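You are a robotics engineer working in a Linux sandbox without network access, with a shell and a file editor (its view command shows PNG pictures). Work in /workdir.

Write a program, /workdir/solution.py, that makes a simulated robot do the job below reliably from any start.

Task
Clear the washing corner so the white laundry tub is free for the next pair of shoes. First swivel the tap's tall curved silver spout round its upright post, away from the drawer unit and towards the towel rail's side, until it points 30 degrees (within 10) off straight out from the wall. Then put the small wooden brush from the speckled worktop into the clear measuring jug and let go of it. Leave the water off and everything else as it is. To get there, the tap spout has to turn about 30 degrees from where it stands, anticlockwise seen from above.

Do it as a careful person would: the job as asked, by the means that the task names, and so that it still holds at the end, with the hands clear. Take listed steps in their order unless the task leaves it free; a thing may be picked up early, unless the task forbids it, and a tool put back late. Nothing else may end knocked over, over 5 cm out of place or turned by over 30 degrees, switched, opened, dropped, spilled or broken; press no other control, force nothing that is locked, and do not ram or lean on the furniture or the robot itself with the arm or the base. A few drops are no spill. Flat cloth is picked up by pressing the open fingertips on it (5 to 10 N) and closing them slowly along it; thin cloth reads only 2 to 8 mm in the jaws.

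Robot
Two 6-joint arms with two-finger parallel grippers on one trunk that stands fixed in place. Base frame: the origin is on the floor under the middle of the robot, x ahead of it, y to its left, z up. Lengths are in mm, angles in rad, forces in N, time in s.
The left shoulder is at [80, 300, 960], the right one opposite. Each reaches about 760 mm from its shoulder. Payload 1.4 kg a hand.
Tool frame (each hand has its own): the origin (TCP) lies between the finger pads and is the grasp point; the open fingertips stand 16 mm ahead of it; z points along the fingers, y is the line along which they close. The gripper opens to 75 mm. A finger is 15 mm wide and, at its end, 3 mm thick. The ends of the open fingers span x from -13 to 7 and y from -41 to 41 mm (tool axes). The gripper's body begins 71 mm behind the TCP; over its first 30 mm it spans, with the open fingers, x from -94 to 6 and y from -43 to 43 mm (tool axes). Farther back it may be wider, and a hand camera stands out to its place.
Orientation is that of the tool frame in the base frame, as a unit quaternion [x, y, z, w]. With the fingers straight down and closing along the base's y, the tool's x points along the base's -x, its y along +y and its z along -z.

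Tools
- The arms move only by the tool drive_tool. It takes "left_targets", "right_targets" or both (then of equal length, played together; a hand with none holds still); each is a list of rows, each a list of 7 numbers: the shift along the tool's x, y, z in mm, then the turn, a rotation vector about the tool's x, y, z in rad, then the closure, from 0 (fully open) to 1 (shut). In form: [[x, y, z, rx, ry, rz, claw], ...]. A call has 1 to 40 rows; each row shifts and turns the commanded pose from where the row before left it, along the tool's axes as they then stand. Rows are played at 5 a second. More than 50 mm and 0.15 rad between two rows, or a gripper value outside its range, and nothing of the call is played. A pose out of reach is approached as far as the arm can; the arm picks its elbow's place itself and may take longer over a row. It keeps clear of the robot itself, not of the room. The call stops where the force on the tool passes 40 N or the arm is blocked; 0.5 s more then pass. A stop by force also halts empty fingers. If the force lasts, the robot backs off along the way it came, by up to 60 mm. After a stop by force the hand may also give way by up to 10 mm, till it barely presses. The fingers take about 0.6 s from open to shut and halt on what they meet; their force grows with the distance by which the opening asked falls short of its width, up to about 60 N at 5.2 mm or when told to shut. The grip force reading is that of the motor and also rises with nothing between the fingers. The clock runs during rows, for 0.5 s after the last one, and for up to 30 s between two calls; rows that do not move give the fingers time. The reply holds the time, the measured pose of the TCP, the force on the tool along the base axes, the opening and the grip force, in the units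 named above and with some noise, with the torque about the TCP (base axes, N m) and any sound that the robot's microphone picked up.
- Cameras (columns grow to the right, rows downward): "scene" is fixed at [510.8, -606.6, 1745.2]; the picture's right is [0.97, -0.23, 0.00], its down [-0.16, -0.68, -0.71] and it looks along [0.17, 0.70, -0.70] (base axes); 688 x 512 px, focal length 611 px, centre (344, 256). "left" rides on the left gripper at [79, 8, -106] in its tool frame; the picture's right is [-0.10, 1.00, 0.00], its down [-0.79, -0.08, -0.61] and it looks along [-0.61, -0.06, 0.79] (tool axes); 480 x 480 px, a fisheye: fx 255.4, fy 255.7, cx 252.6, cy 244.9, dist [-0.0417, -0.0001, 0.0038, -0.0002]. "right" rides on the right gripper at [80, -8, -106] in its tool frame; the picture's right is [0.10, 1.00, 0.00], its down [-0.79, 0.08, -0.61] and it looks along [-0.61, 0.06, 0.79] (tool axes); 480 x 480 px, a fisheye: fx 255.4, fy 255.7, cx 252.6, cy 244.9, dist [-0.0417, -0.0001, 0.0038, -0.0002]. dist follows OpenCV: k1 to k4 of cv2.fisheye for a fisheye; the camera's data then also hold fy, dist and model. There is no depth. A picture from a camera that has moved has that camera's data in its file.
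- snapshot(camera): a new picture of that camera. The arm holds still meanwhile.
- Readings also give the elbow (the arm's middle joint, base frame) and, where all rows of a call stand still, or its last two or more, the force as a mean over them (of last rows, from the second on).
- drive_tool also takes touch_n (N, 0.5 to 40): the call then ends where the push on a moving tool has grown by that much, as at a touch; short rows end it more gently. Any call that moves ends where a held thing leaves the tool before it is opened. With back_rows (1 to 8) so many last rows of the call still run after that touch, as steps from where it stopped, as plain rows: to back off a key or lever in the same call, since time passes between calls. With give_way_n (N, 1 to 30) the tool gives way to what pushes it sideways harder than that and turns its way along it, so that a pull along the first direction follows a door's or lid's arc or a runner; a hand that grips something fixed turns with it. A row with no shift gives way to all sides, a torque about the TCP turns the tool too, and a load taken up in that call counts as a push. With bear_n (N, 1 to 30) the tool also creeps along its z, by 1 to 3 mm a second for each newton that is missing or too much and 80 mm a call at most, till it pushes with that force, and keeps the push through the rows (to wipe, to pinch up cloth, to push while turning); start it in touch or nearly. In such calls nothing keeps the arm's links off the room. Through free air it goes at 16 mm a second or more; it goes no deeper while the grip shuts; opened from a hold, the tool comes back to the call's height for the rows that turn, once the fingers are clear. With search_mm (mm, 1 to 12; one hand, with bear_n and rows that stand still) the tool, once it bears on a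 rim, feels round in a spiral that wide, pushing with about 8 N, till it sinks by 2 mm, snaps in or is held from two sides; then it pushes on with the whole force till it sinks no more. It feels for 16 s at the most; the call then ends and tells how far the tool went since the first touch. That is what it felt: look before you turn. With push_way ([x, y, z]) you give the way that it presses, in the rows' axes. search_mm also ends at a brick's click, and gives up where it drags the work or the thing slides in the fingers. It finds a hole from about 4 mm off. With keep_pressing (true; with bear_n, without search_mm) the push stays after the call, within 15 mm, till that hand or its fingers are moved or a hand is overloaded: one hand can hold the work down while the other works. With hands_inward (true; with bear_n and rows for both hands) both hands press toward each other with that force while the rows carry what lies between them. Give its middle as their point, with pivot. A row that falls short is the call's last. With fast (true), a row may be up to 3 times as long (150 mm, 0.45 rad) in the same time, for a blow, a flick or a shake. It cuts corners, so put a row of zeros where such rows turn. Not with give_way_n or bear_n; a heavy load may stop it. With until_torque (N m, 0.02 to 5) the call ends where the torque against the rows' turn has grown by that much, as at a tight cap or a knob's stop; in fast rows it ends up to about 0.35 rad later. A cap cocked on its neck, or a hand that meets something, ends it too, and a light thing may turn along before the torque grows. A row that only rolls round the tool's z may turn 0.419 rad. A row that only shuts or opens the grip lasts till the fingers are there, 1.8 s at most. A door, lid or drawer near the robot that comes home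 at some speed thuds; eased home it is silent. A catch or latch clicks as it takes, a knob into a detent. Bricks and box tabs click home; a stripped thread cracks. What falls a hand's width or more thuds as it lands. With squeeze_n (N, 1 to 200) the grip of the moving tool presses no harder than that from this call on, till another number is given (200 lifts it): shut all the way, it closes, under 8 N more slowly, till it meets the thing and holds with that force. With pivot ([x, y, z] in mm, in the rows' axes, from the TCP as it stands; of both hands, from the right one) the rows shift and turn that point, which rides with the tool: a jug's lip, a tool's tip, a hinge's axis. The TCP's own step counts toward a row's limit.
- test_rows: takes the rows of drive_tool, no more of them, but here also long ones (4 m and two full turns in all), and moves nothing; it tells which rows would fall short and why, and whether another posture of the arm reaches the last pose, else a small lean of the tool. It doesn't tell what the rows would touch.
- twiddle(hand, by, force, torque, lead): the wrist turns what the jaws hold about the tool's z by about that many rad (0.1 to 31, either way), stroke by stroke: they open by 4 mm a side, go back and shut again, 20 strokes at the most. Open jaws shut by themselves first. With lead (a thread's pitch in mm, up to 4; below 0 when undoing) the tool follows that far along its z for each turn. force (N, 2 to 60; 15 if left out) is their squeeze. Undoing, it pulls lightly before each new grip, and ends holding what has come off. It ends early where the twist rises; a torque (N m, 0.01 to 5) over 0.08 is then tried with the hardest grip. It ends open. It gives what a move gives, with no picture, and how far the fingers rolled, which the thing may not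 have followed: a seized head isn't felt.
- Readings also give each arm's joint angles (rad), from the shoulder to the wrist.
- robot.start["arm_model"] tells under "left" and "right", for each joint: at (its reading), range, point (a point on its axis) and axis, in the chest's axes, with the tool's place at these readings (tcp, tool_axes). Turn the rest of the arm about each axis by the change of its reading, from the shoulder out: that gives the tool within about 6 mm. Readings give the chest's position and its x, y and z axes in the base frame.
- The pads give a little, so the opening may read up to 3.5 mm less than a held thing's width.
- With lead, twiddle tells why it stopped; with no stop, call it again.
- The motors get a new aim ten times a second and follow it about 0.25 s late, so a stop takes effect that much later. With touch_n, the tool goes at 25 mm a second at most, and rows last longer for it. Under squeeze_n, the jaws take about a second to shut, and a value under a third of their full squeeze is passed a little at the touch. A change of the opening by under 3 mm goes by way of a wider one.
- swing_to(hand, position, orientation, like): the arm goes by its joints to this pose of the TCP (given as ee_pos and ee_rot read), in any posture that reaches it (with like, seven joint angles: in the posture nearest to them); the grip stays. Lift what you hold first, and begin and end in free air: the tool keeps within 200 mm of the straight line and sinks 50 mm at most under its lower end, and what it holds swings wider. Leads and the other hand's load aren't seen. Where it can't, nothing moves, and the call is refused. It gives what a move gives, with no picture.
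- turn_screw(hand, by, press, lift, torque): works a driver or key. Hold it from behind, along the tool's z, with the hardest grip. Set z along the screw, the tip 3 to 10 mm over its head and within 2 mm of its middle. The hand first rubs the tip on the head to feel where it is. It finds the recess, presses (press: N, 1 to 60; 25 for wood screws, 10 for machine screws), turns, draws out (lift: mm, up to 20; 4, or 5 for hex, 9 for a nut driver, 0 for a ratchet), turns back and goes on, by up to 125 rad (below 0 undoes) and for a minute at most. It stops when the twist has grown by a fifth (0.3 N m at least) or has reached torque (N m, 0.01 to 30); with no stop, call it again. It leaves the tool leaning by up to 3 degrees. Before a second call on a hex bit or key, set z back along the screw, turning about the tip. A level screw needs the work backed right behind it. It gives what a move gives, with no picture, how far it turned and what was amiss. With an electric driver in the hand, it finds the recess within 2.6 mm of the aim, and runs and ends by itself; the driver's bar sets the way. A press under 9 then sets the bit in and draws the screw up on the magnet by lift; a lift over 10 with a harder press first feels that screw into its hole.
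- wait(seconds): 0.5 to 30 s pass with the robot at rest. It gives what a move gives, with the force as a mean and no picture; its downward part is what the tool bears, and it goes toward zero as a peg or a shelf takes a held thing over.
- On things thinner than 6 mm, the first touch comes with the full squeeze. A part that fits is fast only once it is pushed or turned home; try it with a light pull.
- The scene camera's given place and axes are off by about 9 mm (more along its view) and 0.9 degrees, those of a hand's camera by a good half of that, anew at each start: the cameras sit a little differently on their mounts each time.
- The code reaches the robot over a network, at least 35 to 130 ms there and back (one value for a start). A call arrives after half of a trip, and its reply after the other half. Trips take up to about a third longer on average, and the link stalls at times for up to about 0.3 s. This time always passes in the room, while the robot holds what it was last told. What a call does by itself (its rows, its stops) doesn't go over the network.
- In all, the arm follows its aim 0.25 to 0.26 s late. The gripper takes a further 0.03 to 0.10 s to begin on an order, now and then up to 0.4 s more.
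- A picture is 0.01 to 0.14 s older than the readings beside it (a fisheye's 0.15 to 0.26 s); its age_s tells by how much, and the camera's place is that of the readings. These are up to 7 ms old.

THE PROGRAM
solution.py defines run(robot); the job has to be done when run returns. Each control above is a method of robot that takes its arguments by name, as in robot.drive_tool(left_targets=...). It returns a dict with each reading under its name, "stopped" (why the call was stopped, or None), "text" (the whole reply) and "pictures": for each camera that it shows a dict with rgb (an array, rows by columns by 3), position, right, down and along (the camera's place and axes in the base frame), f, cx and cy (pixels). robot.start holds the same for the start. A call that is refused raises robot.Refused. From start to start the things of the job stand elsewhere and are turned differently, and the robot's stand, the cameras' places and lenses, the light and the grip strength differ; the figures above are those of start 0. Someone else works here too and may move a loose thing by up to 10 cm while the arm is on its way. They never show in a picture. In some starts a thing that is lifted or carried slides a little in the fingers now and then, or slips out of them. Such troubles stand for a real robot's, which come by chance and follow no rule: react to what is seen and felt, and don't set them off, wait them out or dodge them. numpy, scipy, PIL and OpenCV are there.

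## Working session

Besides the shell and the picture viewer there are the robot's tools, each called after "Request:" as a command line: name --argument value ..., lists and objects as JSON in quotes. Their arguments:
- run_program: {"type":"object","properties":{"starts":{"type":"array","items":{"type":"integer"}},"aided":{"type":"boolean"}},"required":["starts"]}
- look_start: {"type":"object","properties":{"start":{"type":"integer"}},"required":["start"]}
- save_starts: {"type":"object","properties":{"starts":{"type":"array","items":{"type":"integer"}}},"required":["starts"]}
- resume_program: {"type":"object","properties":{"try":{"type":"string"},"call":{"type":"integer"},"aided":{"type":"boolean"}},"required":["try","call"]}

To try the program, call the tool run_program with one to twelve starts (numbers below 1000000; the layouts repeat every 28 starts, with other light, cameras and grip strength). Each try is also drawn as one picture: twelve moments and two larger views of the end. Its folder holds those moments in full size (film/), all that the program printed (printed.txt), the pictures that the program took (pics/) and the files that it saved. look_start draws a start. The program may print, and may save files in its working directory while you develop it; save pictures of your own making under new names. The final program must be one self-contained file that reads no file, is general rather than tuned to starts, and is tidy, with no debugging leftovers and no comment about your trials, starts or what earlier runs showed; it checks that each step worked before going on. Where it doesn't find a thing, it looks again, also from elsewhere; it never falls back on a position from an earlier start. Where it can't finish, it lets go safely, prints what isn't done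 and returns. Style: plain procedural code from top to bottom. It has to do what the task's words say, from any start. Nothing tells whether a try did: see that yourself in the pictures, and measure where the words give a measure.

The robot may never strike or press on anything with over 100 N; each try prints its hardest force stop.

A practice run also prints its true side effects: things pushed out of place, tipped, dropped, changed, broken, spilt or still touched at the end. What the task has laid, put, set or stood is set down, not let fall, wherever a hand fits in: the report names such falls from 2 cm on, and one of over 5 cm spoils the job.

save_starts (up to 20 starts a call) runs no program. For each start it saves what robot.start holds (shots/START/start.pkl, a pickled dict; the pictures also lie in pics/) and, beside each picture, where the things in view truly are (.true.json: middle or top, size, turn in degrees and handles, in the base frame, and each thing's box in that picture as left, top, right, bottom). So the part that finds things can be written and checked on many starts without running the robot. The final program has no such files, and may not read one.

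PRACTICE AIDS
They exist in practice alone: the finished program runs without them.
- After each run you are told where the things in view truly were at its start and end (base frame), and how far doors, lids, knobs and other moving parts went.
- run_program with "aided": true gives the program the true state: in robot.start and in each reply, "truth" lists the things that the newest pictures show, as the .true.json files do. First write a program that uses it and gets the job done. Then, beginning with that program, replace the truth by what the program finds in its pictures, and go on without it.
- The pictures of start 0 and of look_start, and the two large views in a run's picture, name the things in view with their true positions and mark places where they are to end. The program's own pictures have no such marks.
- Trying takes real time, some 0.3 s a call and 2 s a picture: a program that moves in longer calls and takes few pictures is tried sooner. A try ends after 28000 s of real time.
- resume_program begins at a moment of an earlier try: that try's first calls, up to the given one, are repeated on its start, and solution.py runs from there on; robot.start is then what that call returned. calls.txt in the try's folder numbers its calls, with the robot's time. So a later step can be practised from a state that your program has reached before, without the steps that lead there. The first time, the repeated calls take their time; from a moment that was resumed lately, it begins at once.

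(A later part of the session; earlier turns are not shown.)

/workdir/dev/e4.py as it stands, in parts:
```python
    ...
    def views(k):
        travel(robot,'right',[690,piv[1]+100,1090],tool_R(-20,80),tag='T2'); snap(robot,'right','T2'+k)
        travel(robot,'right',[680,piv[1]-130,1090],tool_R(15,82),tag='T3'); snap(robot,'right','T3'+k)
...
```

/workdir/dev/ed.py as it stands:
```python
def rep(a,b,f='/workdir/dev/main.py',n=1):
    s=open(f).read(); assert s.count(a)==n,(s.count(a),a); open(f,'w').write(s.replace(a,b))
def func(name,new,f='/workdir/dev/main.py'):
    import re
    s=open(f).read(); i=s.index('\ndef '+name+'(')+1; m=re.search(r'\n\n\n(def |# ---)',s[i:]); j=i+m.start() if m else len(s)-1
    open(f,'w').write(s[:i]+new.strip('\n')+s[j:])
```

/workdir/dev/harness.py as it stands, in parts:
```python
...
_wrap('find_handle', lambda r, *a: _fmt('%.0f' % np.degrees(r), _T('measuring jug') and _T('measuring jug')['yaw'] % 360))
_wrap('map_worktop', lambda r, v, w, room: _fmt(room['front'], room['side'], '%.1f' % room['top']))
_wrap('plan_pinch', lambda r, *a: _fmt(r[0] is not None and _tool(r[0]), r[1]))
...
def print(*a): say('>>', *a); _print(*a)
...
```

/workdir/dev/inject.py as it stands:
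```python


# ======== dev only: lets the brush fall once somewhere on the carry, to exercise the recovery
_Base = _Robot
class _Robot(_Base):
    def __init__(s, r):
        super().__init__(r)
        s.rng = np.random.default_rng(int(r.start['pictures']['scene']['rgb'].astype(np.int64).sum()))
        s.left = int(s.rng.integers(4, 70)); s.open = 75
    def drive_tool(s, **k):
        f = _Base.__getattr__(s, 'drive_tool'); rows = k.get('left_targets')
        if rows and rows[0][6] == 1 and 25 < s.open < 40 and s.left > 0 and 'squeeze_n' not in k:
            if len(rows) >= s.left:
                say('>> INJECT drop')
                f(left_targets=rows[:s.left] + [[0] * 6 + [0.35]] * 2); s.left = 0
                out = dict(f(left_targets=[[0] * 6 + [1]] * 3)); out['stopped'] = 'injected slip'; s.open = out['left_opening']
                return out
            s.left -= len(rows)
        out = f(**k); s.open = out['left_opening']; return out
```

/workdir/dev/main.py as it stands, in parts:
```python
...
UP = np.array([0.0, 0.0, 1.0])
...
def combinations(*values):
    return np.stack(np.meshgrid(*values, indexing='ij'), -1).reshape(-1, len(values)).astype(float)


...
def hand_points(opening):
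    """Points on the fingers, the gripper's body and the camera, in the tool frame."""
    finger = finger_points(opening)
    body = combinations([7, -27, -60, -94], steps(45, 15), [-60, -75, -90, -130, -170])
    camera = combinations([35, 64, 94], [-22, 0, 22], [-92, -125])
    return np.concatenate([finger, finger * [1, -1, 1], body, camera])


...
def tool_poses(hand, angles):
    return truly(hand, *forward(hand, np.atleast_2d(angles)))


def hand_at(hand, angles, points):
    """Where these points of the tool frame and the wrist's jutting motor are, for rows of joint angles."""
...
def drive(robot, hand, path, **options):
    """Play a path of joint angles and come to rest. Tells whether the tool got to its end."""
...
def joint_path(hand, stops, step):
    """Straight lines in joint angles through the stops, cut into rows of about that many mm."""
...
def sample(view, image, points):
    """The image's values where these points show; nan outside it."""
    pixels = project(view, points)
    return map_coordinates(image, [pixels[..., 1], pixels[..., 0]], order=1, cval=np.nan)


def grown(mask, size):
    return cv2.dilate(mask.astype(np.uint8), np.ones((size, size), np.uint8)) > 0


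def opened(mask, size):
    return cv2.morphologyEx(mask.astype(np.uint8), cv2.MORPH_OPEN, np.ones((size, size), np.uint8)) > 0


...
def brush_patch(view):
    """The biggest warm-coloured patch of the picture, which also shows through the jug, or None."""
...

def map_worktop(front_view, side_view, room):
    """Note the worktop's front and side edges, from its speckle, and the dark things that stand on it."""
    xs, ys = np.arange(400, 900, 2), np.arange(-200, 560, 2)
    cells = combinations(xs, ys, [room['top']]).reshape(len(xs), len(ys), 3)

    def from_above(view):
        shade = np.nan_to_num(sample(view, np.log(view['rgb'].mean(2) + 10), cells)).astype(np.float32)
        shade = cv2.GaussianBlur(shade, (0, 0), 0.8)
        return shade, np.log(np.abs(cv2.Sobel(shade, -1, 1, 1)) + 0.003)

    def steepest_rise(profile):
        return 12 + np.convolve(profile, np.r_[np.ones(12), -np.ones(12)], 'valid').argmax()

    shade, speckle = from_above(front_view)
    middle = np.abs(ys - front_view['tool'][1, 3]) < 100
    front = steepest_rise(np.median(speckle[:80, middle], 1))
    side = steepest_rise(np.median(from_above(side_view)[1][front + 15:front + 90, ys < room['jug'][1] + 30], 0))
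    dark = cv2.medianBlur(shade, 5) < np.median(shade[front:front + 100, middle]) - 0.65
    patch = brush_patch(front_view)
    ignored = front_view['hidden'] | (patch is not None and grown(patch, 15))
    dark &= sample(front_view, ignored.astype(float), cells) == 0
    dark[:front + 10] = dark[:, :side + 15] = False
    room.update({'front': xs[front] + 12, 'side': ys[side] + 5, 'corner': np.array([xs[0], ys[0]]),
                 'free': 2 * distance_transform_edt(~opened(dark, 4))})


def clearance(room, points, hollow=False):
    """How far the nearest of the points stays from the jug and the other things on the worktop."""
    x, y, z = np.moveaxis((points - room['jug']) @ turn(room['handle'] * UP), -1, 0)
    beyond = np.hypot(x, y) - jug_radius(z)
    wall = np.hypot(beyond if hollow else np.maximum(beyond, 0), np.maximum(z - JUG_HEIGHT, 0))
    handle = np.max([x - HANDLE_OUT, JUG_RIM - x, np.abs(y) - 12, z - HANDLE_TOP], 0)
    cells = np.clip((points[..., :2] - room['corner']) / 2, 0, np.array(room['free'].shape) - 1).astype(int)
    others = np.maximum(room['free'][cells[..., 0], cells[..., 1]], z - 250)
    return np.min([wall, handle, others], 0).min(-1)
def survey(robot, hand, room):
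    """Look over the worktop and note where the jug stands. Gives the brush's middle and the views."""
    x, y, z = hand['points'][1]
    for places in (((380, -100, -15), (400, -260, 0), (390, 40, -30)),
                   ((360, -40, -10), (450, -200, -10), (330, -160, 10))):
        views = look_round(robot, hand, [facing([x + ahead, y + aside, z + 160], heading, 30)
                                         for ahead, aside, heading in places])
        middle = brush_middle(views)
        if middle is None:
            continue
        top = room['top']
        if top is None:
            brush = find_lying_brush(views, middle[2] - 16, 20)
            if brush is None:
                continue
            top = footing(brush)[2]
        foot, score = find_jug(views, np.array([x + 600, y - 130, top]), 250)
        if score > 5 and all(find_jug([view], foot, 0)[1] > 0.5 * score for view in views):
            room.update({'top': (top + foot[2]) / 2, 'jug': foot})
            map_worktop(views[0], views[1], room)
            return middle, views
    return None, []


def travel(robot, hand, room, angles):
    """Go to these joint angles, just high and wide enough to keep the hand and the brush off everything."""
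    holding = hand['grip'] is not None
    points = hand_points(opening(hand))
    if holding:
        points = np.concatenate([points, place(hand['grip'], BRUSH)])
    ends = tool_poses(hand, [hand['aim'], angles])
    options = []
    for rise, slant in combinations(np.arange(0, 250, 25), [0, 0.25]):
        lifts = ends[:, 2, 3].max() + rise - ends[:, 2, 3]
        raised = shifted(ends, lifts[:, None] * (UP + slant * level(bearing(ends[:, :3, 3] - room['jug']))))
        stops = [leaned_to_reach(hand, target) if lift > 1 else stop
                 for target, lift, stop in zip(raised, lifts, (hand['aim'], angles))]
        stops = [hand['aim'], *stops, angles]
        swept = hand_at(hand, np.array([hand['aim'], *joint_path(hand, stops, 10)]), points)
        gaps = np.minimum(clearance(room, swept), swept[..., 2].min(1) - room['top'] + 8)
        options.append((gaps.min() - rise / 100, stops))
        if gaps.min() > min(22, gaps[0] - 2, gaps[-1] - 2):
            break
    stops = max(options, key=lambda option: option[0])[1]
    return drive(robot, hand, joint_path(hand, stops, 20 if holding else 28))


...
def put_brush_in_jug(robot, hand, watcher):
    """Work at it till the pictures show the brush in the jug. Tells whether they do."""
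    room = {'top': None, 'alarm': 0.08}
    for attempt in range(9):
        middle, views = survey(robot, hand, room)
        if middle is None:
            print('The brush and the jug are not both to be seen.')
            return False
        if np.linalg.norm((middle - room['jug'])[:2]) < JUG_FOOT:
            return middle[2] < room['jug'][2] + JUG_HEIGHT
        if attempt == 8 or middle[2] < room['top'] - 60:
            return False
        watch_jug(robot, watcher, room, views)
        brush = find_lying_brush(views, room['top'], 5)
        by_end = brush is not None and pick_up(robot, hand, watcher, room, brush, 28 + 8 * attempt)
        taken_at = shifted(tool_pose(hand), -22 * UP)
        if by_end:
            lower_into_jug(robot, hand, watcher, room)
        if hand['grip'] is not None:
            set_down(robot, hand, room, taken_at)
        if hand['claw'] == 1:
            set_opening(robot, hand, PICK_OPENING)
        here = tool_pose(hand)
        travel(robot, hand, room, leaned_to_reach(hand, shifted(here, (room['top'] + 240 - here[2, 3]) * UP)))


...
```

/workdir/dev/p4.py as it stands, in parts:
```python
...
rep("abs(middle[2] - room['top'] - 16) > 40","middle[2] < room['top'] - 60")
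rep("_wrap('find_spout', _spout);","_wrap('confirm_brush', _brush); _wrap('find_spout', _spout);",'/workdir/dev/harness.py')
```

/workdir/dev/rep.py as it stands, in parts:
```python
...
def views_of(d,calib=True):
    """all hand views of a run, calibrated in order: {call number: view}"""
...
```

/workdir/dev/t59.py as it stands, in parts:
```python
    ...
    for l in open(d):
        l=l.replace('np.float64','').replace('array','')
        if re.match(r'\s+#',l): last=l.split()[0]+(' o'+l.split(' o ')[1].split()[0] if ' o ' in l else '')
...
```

View /workdir/runs/023_start264/film.png

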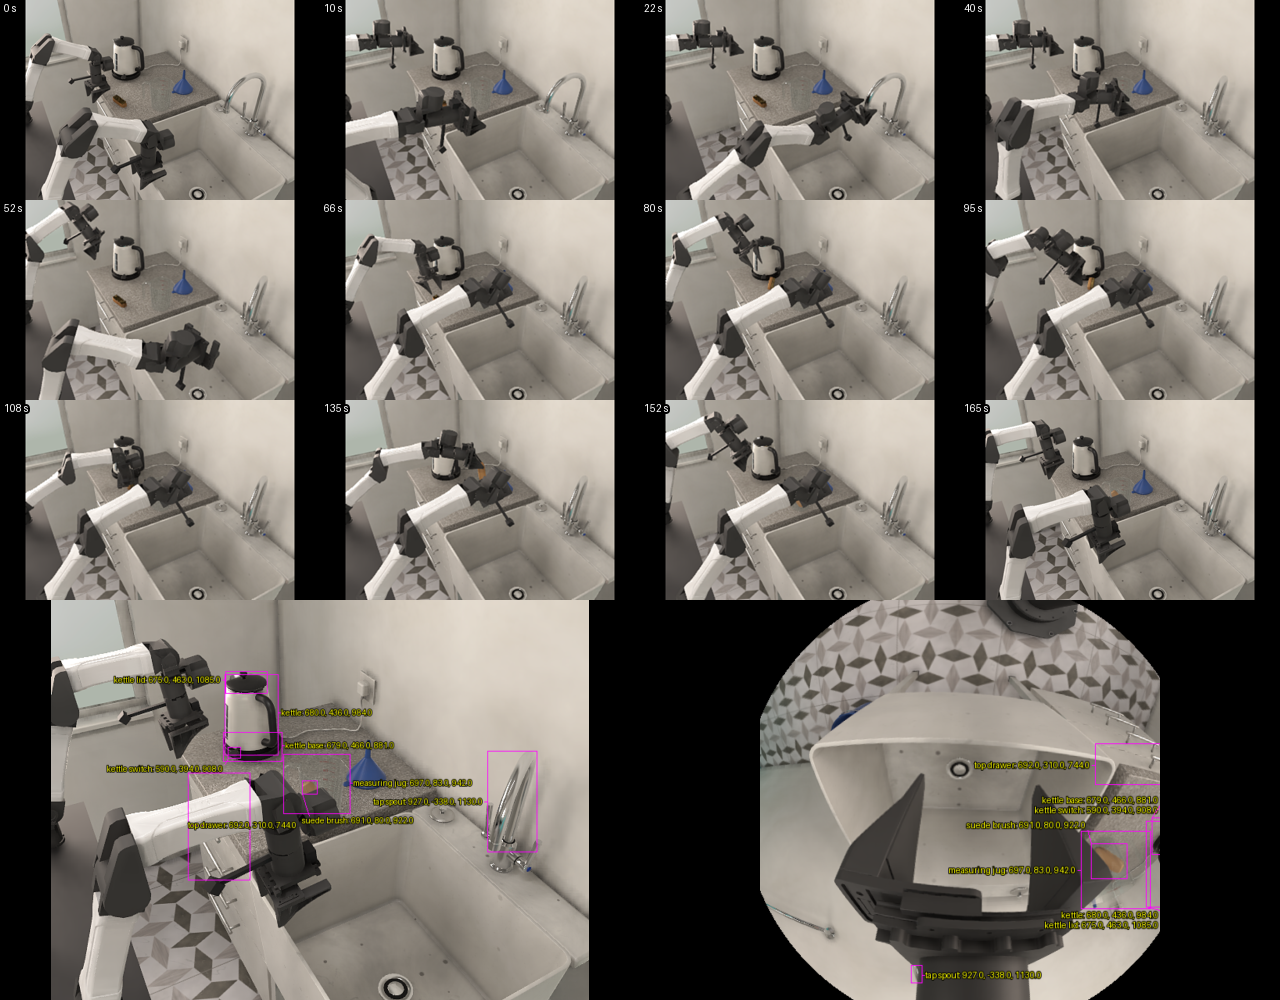

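```bash
cd /workdir/dev; cat > t61.py <<'E'
from rep import *
V,H,L=views_of('/workdir/runs/023_start264'); h=H['left']
room={'jug':np.array([716.9,71.2,868.7]),'handle':np.radians(135),'top':866.2}
map_worktop(V[53],V[55],room)
for c in (61,64,66,69,70,72):
    r=L[c][2]
    if L[c][0]!='drive_tool': continue
    q=np.array(r['left_joint angles'])[[0,1,3,4,5,6]]
    P=hand_at(h,q[None],hand_points(r['left_opening']))[0]
    g=np.array([clearance(room,p[None]) for p in P]); i=g.argmin(); T=tool_poses(h,q)[0]
    k=np.hypot(P[:,0]-679,P[:,1]-466)+1000*(P[:,2]>1100); j=k.argmin()
    print(c,T[:3,3],'gap %.0f'%g.min(),np.linalg.inv(T)[:3]@np.r_[P[i],1], P[i],'| kettle r %.0f'%k.min(),P[j])
im=cv2.cvtColor(np.clip(room['free']*4,0,255).astype(np.uint8),cv2.COLOR_GRAY2BGR)
c=lambda x,y:(int((y+200)/2),int((x-400)/2))
cv2.circle(im,c(679,466),40,(0,0,255)); cv2.circle(im,c(623,369),3,(0,255,0)); cv2.circle(im,c(648,319),3,(0,255,255))
im=cv2.resize(im[::-1,::-1],None,fx=2,fy=2); out=np.zeros((500,760+960,3),np.uint8); out[:,:760]=im; out[:480,760:1240]=V[53]['rgb'][...,::-1]; out[:480,1240:]=V[62]['rgb'][...,::-1]
cv2.imwrite('/workdir/pics/free.png',out)
E
python t61.py;  sed -n '/#61 /,/#72 /p' ../runs/023_start264/out.txt | sed 's/np.float64//; s/array//; s/  */ /g' | cut -c1-120 | grep -v snapshot
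```

```text
61 [634.4 284.5 947.6] gap 28 [-94.   53.1 -58. ] [628.6 164.3 970.8] | kettle r 132 [ 622.6  346.6 1065.1]
64 [634.7 292.3 912.1] gap 37 [ 94. -22. -92.] [ 637.7  354.  1030.3] | kettle r 119 [ 637.7  354.  1030.3]
66 [635.1 292.2 899.8] gap 26 [ -52.2   81.5 -150.6] [ 641.8  165.7 1026.2] | kettle r 119 [ 638.5  353.9 1018. ]
69 [634.  292.5 891.5] gap 21 [ -51.8   81.5 -150.6] [ 640.3  165.9 1017.9] | kettle r 119 [ 637.7  353.9 1009.8]
70 [635.4 287.8 919.5] gap 40 [ -61.2   58.8 -148.6] [ 616.   167.9 1040. ] | kettle r 122 [ 639.3  350.2 1037.3]
72 [ 593.8  114.2 1113.1] gap 97 [ 7.  18.1 16. ] [ 607.9  128.2 1097.8] | kettle r 345 [ 607.9  128.2 1097.8]
 #61 108.0 l 28 [633. 275. 960.] F [-13. 3. -4.] o 60.3 
find_lying_brush 0.1s [652.5 318. 896.6] -121 up 0.0 err (([ 4.5, -1. , 9.6]), (-0.3))
jug_moved 0.1s False
 #64 110.6 l 7 [634. 283. 924.] F [-3. -0. -1.] o 60.3 
confirm_brush 0.1s [652.2 319.1 891.9] -121 up 0.0 err (([4.2, 0.1, 4.9]), (-0.5))
 #66 112.1 l 3 [635. 284. 912.] F [ 6. -1. 1.] o 60.3 
 #67 113.2 l 2 [633. 284. 901.] F [ 6. -3. 1.] o 60.3 
 #68 114.2 l 2 [634. 284. 904.] F [-2. 1. -1.] o 60.3 
 #69 117.0 l 4 [634. 283. 903.] F [-2. -0. -0.] o 30.2 
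 TRUTH suede brush [648.0, 319.0, 889.0] -122.0 87 None
 #70 118.2 l 3 [635. 279. 932.] F [-2. 1. -2.] o 30.2 
 TRUTH suede brush [650.0, 317.0, 917.0] -122.0 87 None
check_grip 0.1s [30.6 0. 12.2] t 22 world err [ 2.9 -3.4 2.6] offs [-0.1 0.3 0.3 3.5 -1.3 3.8]
 #72 127.8 l 40 [ 588. 110. 1129.] F [ 6. -2. 3.] o 30.2 
```

View /workdir/pics/free.png

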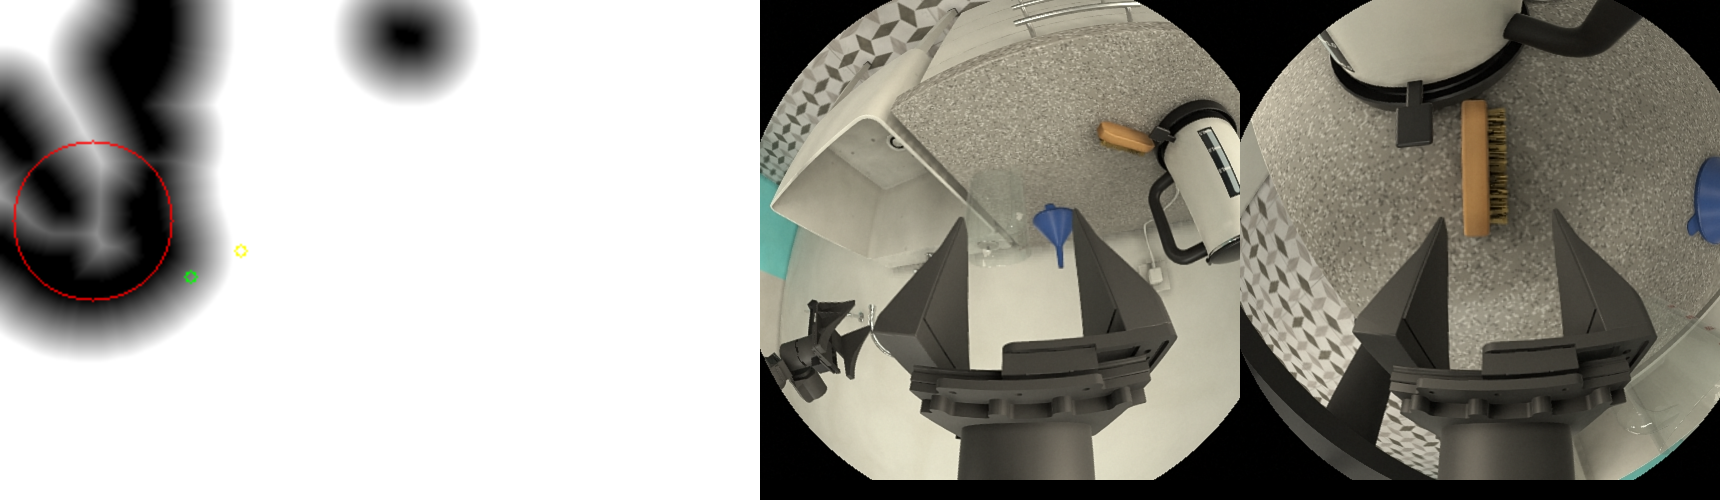

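```bash
cd /workdir/dev; cat > p11.py <<'E'
from ed import *
rep("""    dark &= sample(front_view, ignored.astype(float), cells) == 0
    dark[:front + 10] = dark[:, :side + 15] = False
    room.update({'front': xs[front] + 12, 'side': ys[side] + 5, 'corner': np.array([xs[0], ys[0]]),
                 'free': 2 * distance_transform_edt(~opened(dark, 4))})
""","""    dark = np.where(sample(front_view, ignored.astype(float), cells) == 0, dark, room['dark'])
    dark[:front + 10] = dark[:, :side + 15] = False
    dark = opened(dark, 3)
    room.update({'front': xs[front] + 12, 'side': ys[side] + 5, 'corner': np.array([xs[0], ys[0]]), 'dark': dark,
                 'free': 2 * (distance_transform_edt(~dark) - distance_transform_edt(dark))})
""")
rep('''    """Note the worktop's front and side edges, from its speckle, and the dark things that stand on it."""''',
'''    """Note the worktop's front and side edges, from its speckle, and the dark things that stand on it.

    Where the brush or the hand hides the worktop, what was seen there before still counts.
    """''')
rep("room = {'top': None, 'alarm': 0.08}","room = {'top': None, 'dark': False, 'alarm': 0.08}")
rep("""    options = []
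    for rise, slant in combinations(np.arange(0, 250, 25), [0, 0.25]):
""","""    least, route = np.inf, None
    for rise, slant in combinations(np.arange(0, 250, 25), [0, 0.25]):
        if least <= 2 * rise:
            break
""")
rep("""        options.append((gaps.min() - rise / 100, stops))
        if gaps.min() > min(22, gaps[0] - 2, gaps[-1] - 2):
            break
    stops = max(options, key=lambda option: option[0])[1]
    return drive(robot, hand, joint_path(hand, stops, 20 if holding else 28))
""","""        cost = 2 * rise + (np.maximum(25 - gaps, 0) ** 2).sum()
        if cost < least:
            least, route = cost, stops
    return drive(robot, hand, joint_path(hand, route, 20 if holding else 28))
""")
E
python p11.py; cat > t62.py <<'E'
from rep import *
V,H,L=views_of('/workdir/runs/023_start264'); h=H['left']
room={'jug':np.array([716.9,71.2,868.7]),'handle':np.radians(135),'top':866.2,'dark':False}
cs=[c for c in V if V[c]['hand']=='left'][1:]
ims=[]
for a,b in ((cs[0],cs[1]),(53,55)):
    map_worktop(V[a],V[b],room)
    im=cv2.cvtColor(np.clip(room['free']*4+40,0,255).astype(np.uint8),cv2.COLOR_GRAY2BGR); im[room['dark']]=(255,0,0)
    c=lambda x,y:(int((y+200)/2),int((x-400)/2))
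    cv2.circle(im,c(679,466),40,(0,0,255)); cv2.circle(im,c(623,369),3,(0,255,0))
    ims.append(cv2.resize(im[::-1,::-1],None,fx=1.5,fy=1.5))
cv2.imwrite('/workdir/pics/free.png',np.hstack(ims))
E
python t62.py
```

```text
(no output)
```

View /workdir/pics/free.png

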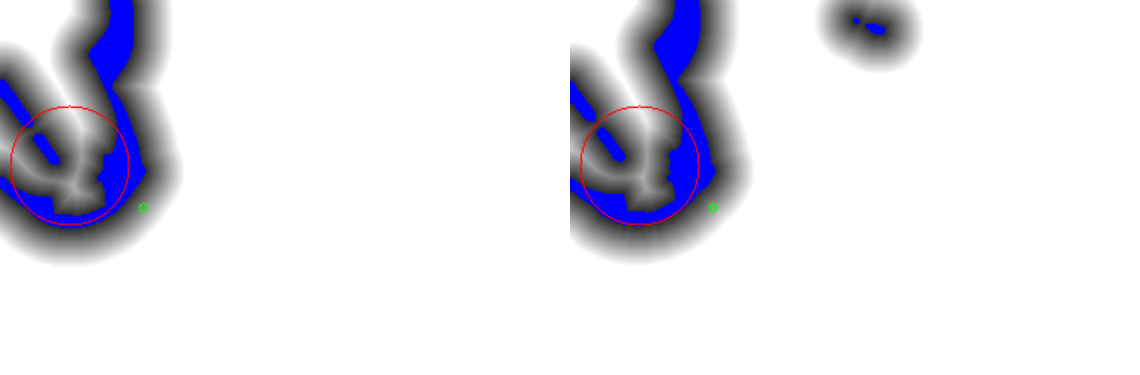

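```bash
cd /workdir/dev; cat > t63.py <<'E'
from rep import *
import glob
def hull(views,top,front):
    xs, ys = np.arange(400, 900, 2), np.arange(-200, 560, 2)
    cells = combinations(xs, ys, top + np.arange(0, 130, 12)).reshape(len(xs), len(ys), -1, 3)
    shades=[]
    for view in views:
        shade = cv2.medianBlur(np.log(view['rgb'].mean(2) + 10).astype(np.float32),5)
        ref=np.nanmedian(sample(view,shade,combinations(front+np.arange(10,200,10),np.arange(60,300,10),[top])))
        patch = brush_patch(view)
        ignored = view['hidden'] | (patch is not None and grown(patch, 15))
        shades.append(sample(view,np.where(ignored,np.nan,shade-ref),cells))
    shades=np.array(shades)
    return (((shades<-0.65).sum(0)>=2)&~(shades>-0.45).any(0)).any(-1)
ims=[]
for d,sv in (('023_start264',0),('023_start264',1),('022_start252',0),('022_start259',0),('022_start260',0),('021_start214',0),('020_start238',0),('021_start218',0)):
    V,H,L=views_of('/workdir/runs/'+d)
    cs=[c for c in V if V[c]['hand']=='left'][1:4] if not sv else [53,55,57]
    t=V[cs[0]]['truth']; dy=t['kettle']['centre'][1]-438
    t0=time.time(); m=hull([V[c] for c in cs],868,470); print(d,time.time()-t0)
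    im=np.full(m.shape+(3,),255,np.uint8); im[m]=(255,0,0)
    c=lambda x,y:(int((y+200)/2),int((x-400)/2))
    cv2.circle(im,c(679,466+dy),40,(0,0,255)); cv2.circle(im,c(623,369+dy),3,(0,255,0)); cv2.circle(im,c(*t['measuring jug']['centre'][:2]),30,(0,160,0)); cv2.rectangle(im,c(470,dy),c(899,559),(0,0,0))
    ims.append(im[::-1,::-1])
cv2.imwrite('/workdir/pics/free.png',np.vstack([np.hstack(ims[:4]),np.hstack(ims[4:])]))
E
python t63.py
```

```text
023_start264 0.4621601104736328
023_start264 0.41648340225219727
022_start252 0.3777759075164795
022_start259 0.385286808013916
022_start260 0.4000368118286133
021_start214 0.398115873336792
020_start238 0.4012150764465332
021_start218 0.4066746234893799
```

View /workdir/pics/free.png

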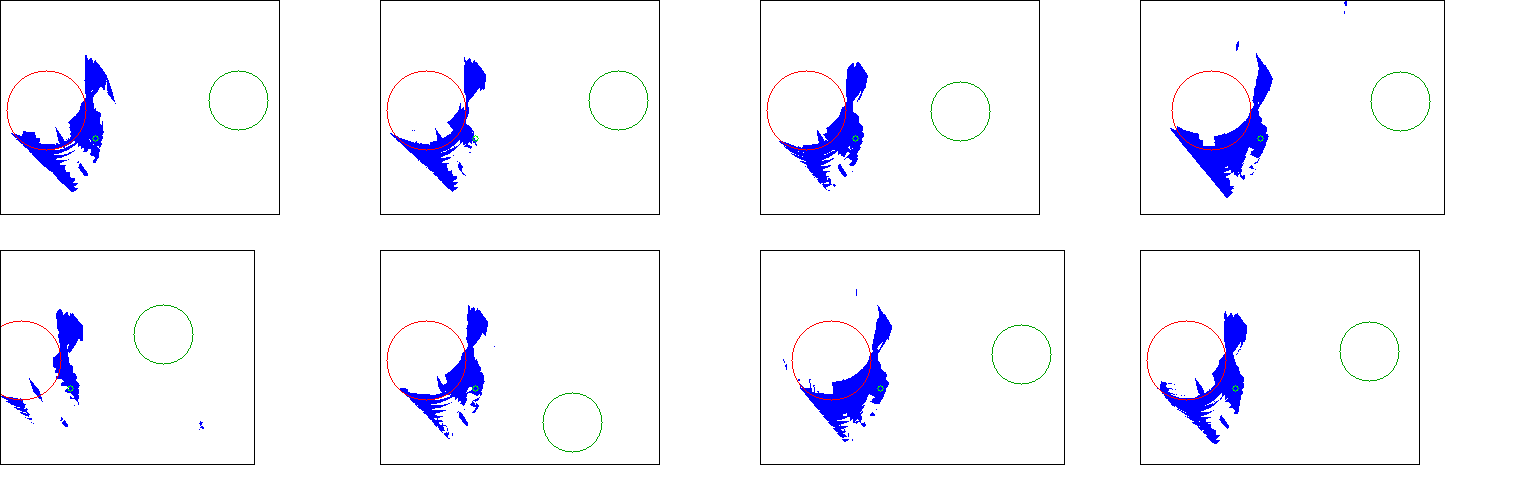

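```bash
cd /workdir/dev; cat > p12.py <<'E'
from ed import *
func('map_worktop','''
def map_worktop(front_view, side_view, room):
    """Note the worktop's front and side edges, from its speckle, and the dark things that stand on it.

    A thing counts where it covers the worktop, or where both views put it a little above the worktop.
    Where the brush or the hand hides the place, what was seen there before still counts.
    """
    xs, ys = np.arange(400, 900, 2), np.arange(-200, 560, 2)
    cells = combinations(xs, ys, [room['top']]).reshape(len(xs), len(ys), 3)
    middle = np.abs(ys - front_view['tool'][1, 3]) < 100

    def shade(view, height):
        shades = sample(view, np.log(view['rgb'].mean(2) + 10), cells + height * UP)
        return cv2.GaussianBlur(np.nan_to_num(shades).astype(np.float32), (0, 0), 0.8)

    def speckle(view):
        return np.log(np.abs(cv2.Sobel(shade(view, 0), -1, 1, 1)) + 0.003)

    def steepest_rise(profile):
        return 12 + np.convolve(profile, np.r_[np.ones(12), -np.ones(12)], 'valid').argmax()

    def dark(view, height):
        patch = brush_patch(view)
        hidden = view['hidden'] | (patch is not None and grown(patch, 15))
        seen = cv2.medianBlur(shade(view, height), 5) < np.median(shade(view, 0)[front:front + 100, middle]) - 0.65
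        return np.where(sample(view, hidden.astype(float), cells + height * UP) == 0, seen, room['taken'])

    front = steepest_rise(np.median(speckle(front_view)[:80, middle], 1))
    side = steepest_rise(np.median(speckle(side_view)[front + 15:front + 90, ys < room['jug'][1] + 30], 0))
    taken = opened(dark(front_view, 0) | (dark(front_view, 40) & dark(side_view, 40)), 3)
    taken[:front + 10] = taken[:, :side + 15] = False
    room.update({'front': xs[front] + 12, 'side': ys[side] + 5, 'corner': np.array([xs[0], ys[0]]), 'taken': taken,
                 'free': 2 * (distance_transform_edt(~taken) - distance_transform_edt(taken))})
''')
rep("room = {'top': None, 'dark': False, 'alarm': 0.08}","room = {'top': None, 'taken': False, 'alarm': 0.08}")
E
python p12.py; cat > t63.py <<'E'
from rep import *
import glob
ims=[]
ds=sorted(glob.glob('/workdir/runs/02[12]*'))[:22]
for d,sv in [('/workdir/runs/023_start264',0),('/workdir/runs/023_start264',1)]+[(d,0) for d in ds]:
    if not sv: V,H,L=views_of(d); room={'top':867,'taken':False}
    cs=[c for c in V if V[c]['hand']=='left'][1:4] if not sv else [53,55,57]
    t=V[cs[0]]['truth']; dy=t['kettle']['centre'][1]-438; room['jug']=np.array(t['measuring jug']['centre'])
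    map_worktop(V[cs[0]],V[cs[1]],room); m=room['taken']
    im=np.full(m.shape+(3,),255,np.uint8); im[m]=(255,0,0)
    c=lambda x,y:(int((y+200)/2),int((x-400)/2))
    cv2.circle(im,c(679,466+dy),40,(0,0,255)); cv2.circle(im,c(623,369+dy),3,(0,255,0)); cv2.circle(im,c(*t['measuring jug']['centre'][:2]),30,(0,160,0)); cv2.rectangle(im,c(room['front'],room['side']),c(899,559),(0,0,0))
    ims.append(im[::-1,::-1][:230,:310])
cv2.imwrite('/workdir/pics/free.png',np.vstack([np.hstack(ims[i:i+6]) for i in range(0,24,6)]))
E
python t63.py
```

```text
(no output)
```

View /workdir/pics/free.png

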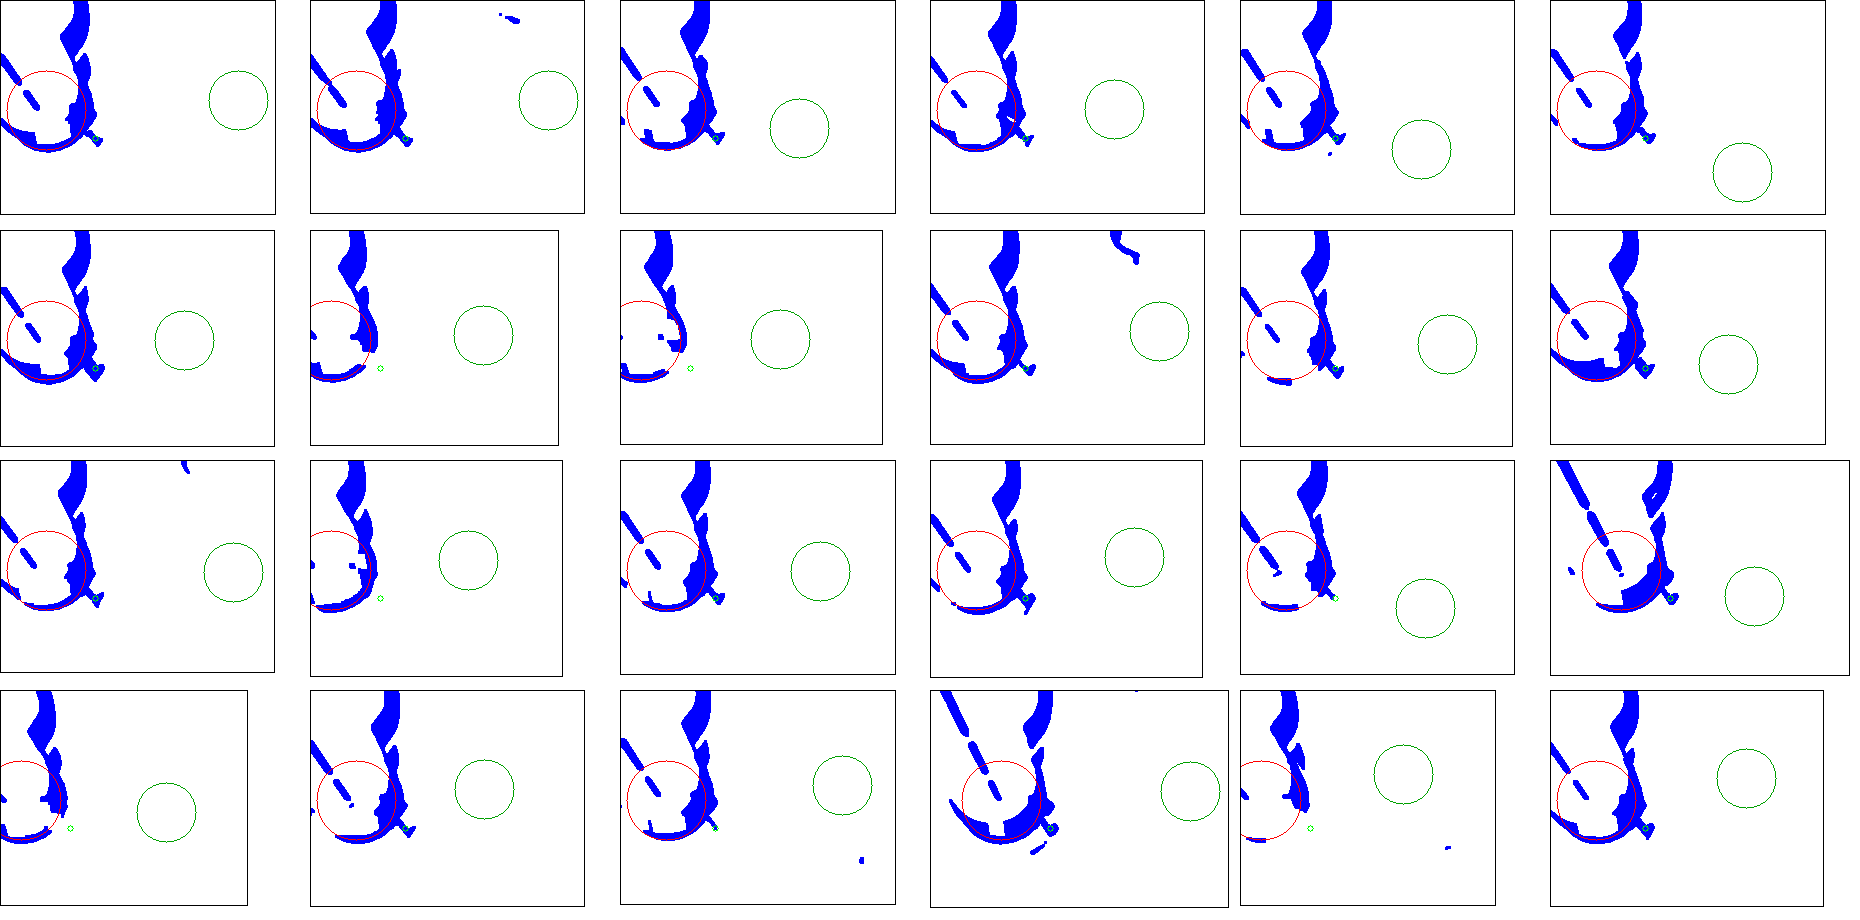

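```bash
cd /workdir/dev; cat > p13.py <<'E'
from ed import *
rep("def map_worktop(front_view, side_view, room):","def map_worktop(views, room):")
rep("""    xs, ys = np.arange(400, 900, 2), np.arange(-200, 560, 2)
""","""    front_view, side_view, inner_view = views
    xs, ys = np.arange(400, 900, 2), np.arange(-200, 560, 2)
""")
rep("where both views put it","where two views put it")
rep("""dark(side_view, 40)), 3)
    taken[:front + 10] = taken[:, :side + 15] = False
""","""dark(inner_view, 40)), 3)
    taken[:front + 10] = taken[:, :side + 15] = False
    count, labels = cv2.connectedComponents(grown(taken, 9).astype(np.uint8))
    taken &= np.bincount(labels[taken], minlength=count)[labels] > 120
""")
rep("map_worktop(views[0], views[1], room)","map_worktop(views, room)")
rep("((360, -40, -10), (450, -200, -10), (330, -160, 10))","((330, -160, 10), (450, -230, -10), (360, -20, -20))")
rep("lambda r, v, w, room:","lambda r, v, room:",'/workdir/dev/harness.py')
E
python p13.py; sed -i 's/map_worktop(V\[cs\[0\]\],V\[cs\[1\]\],room)/map_worktop([V[c] for c in cs],room)/' t63.py; python t63.py
```

```text
(no output)
```

View /workdir/pics/free.png

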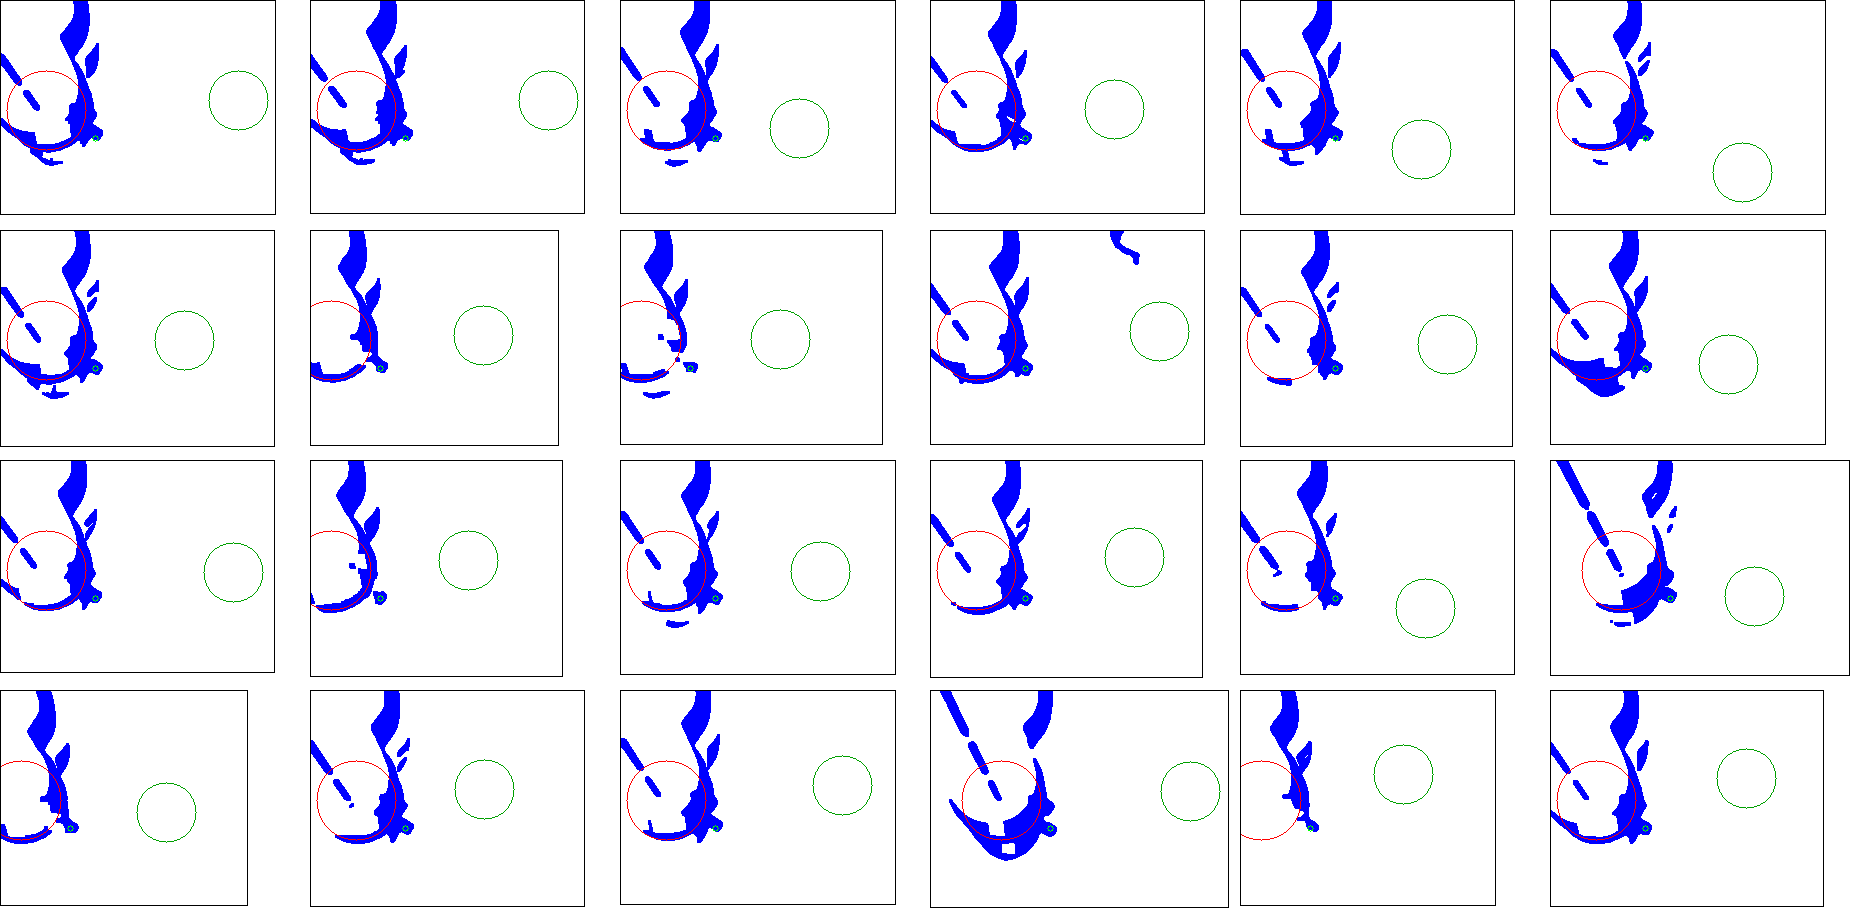

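```bash
cd /workdir/dev; cat main.py harness.py inject.py > ../solution.py
```

```text
(no output)
```

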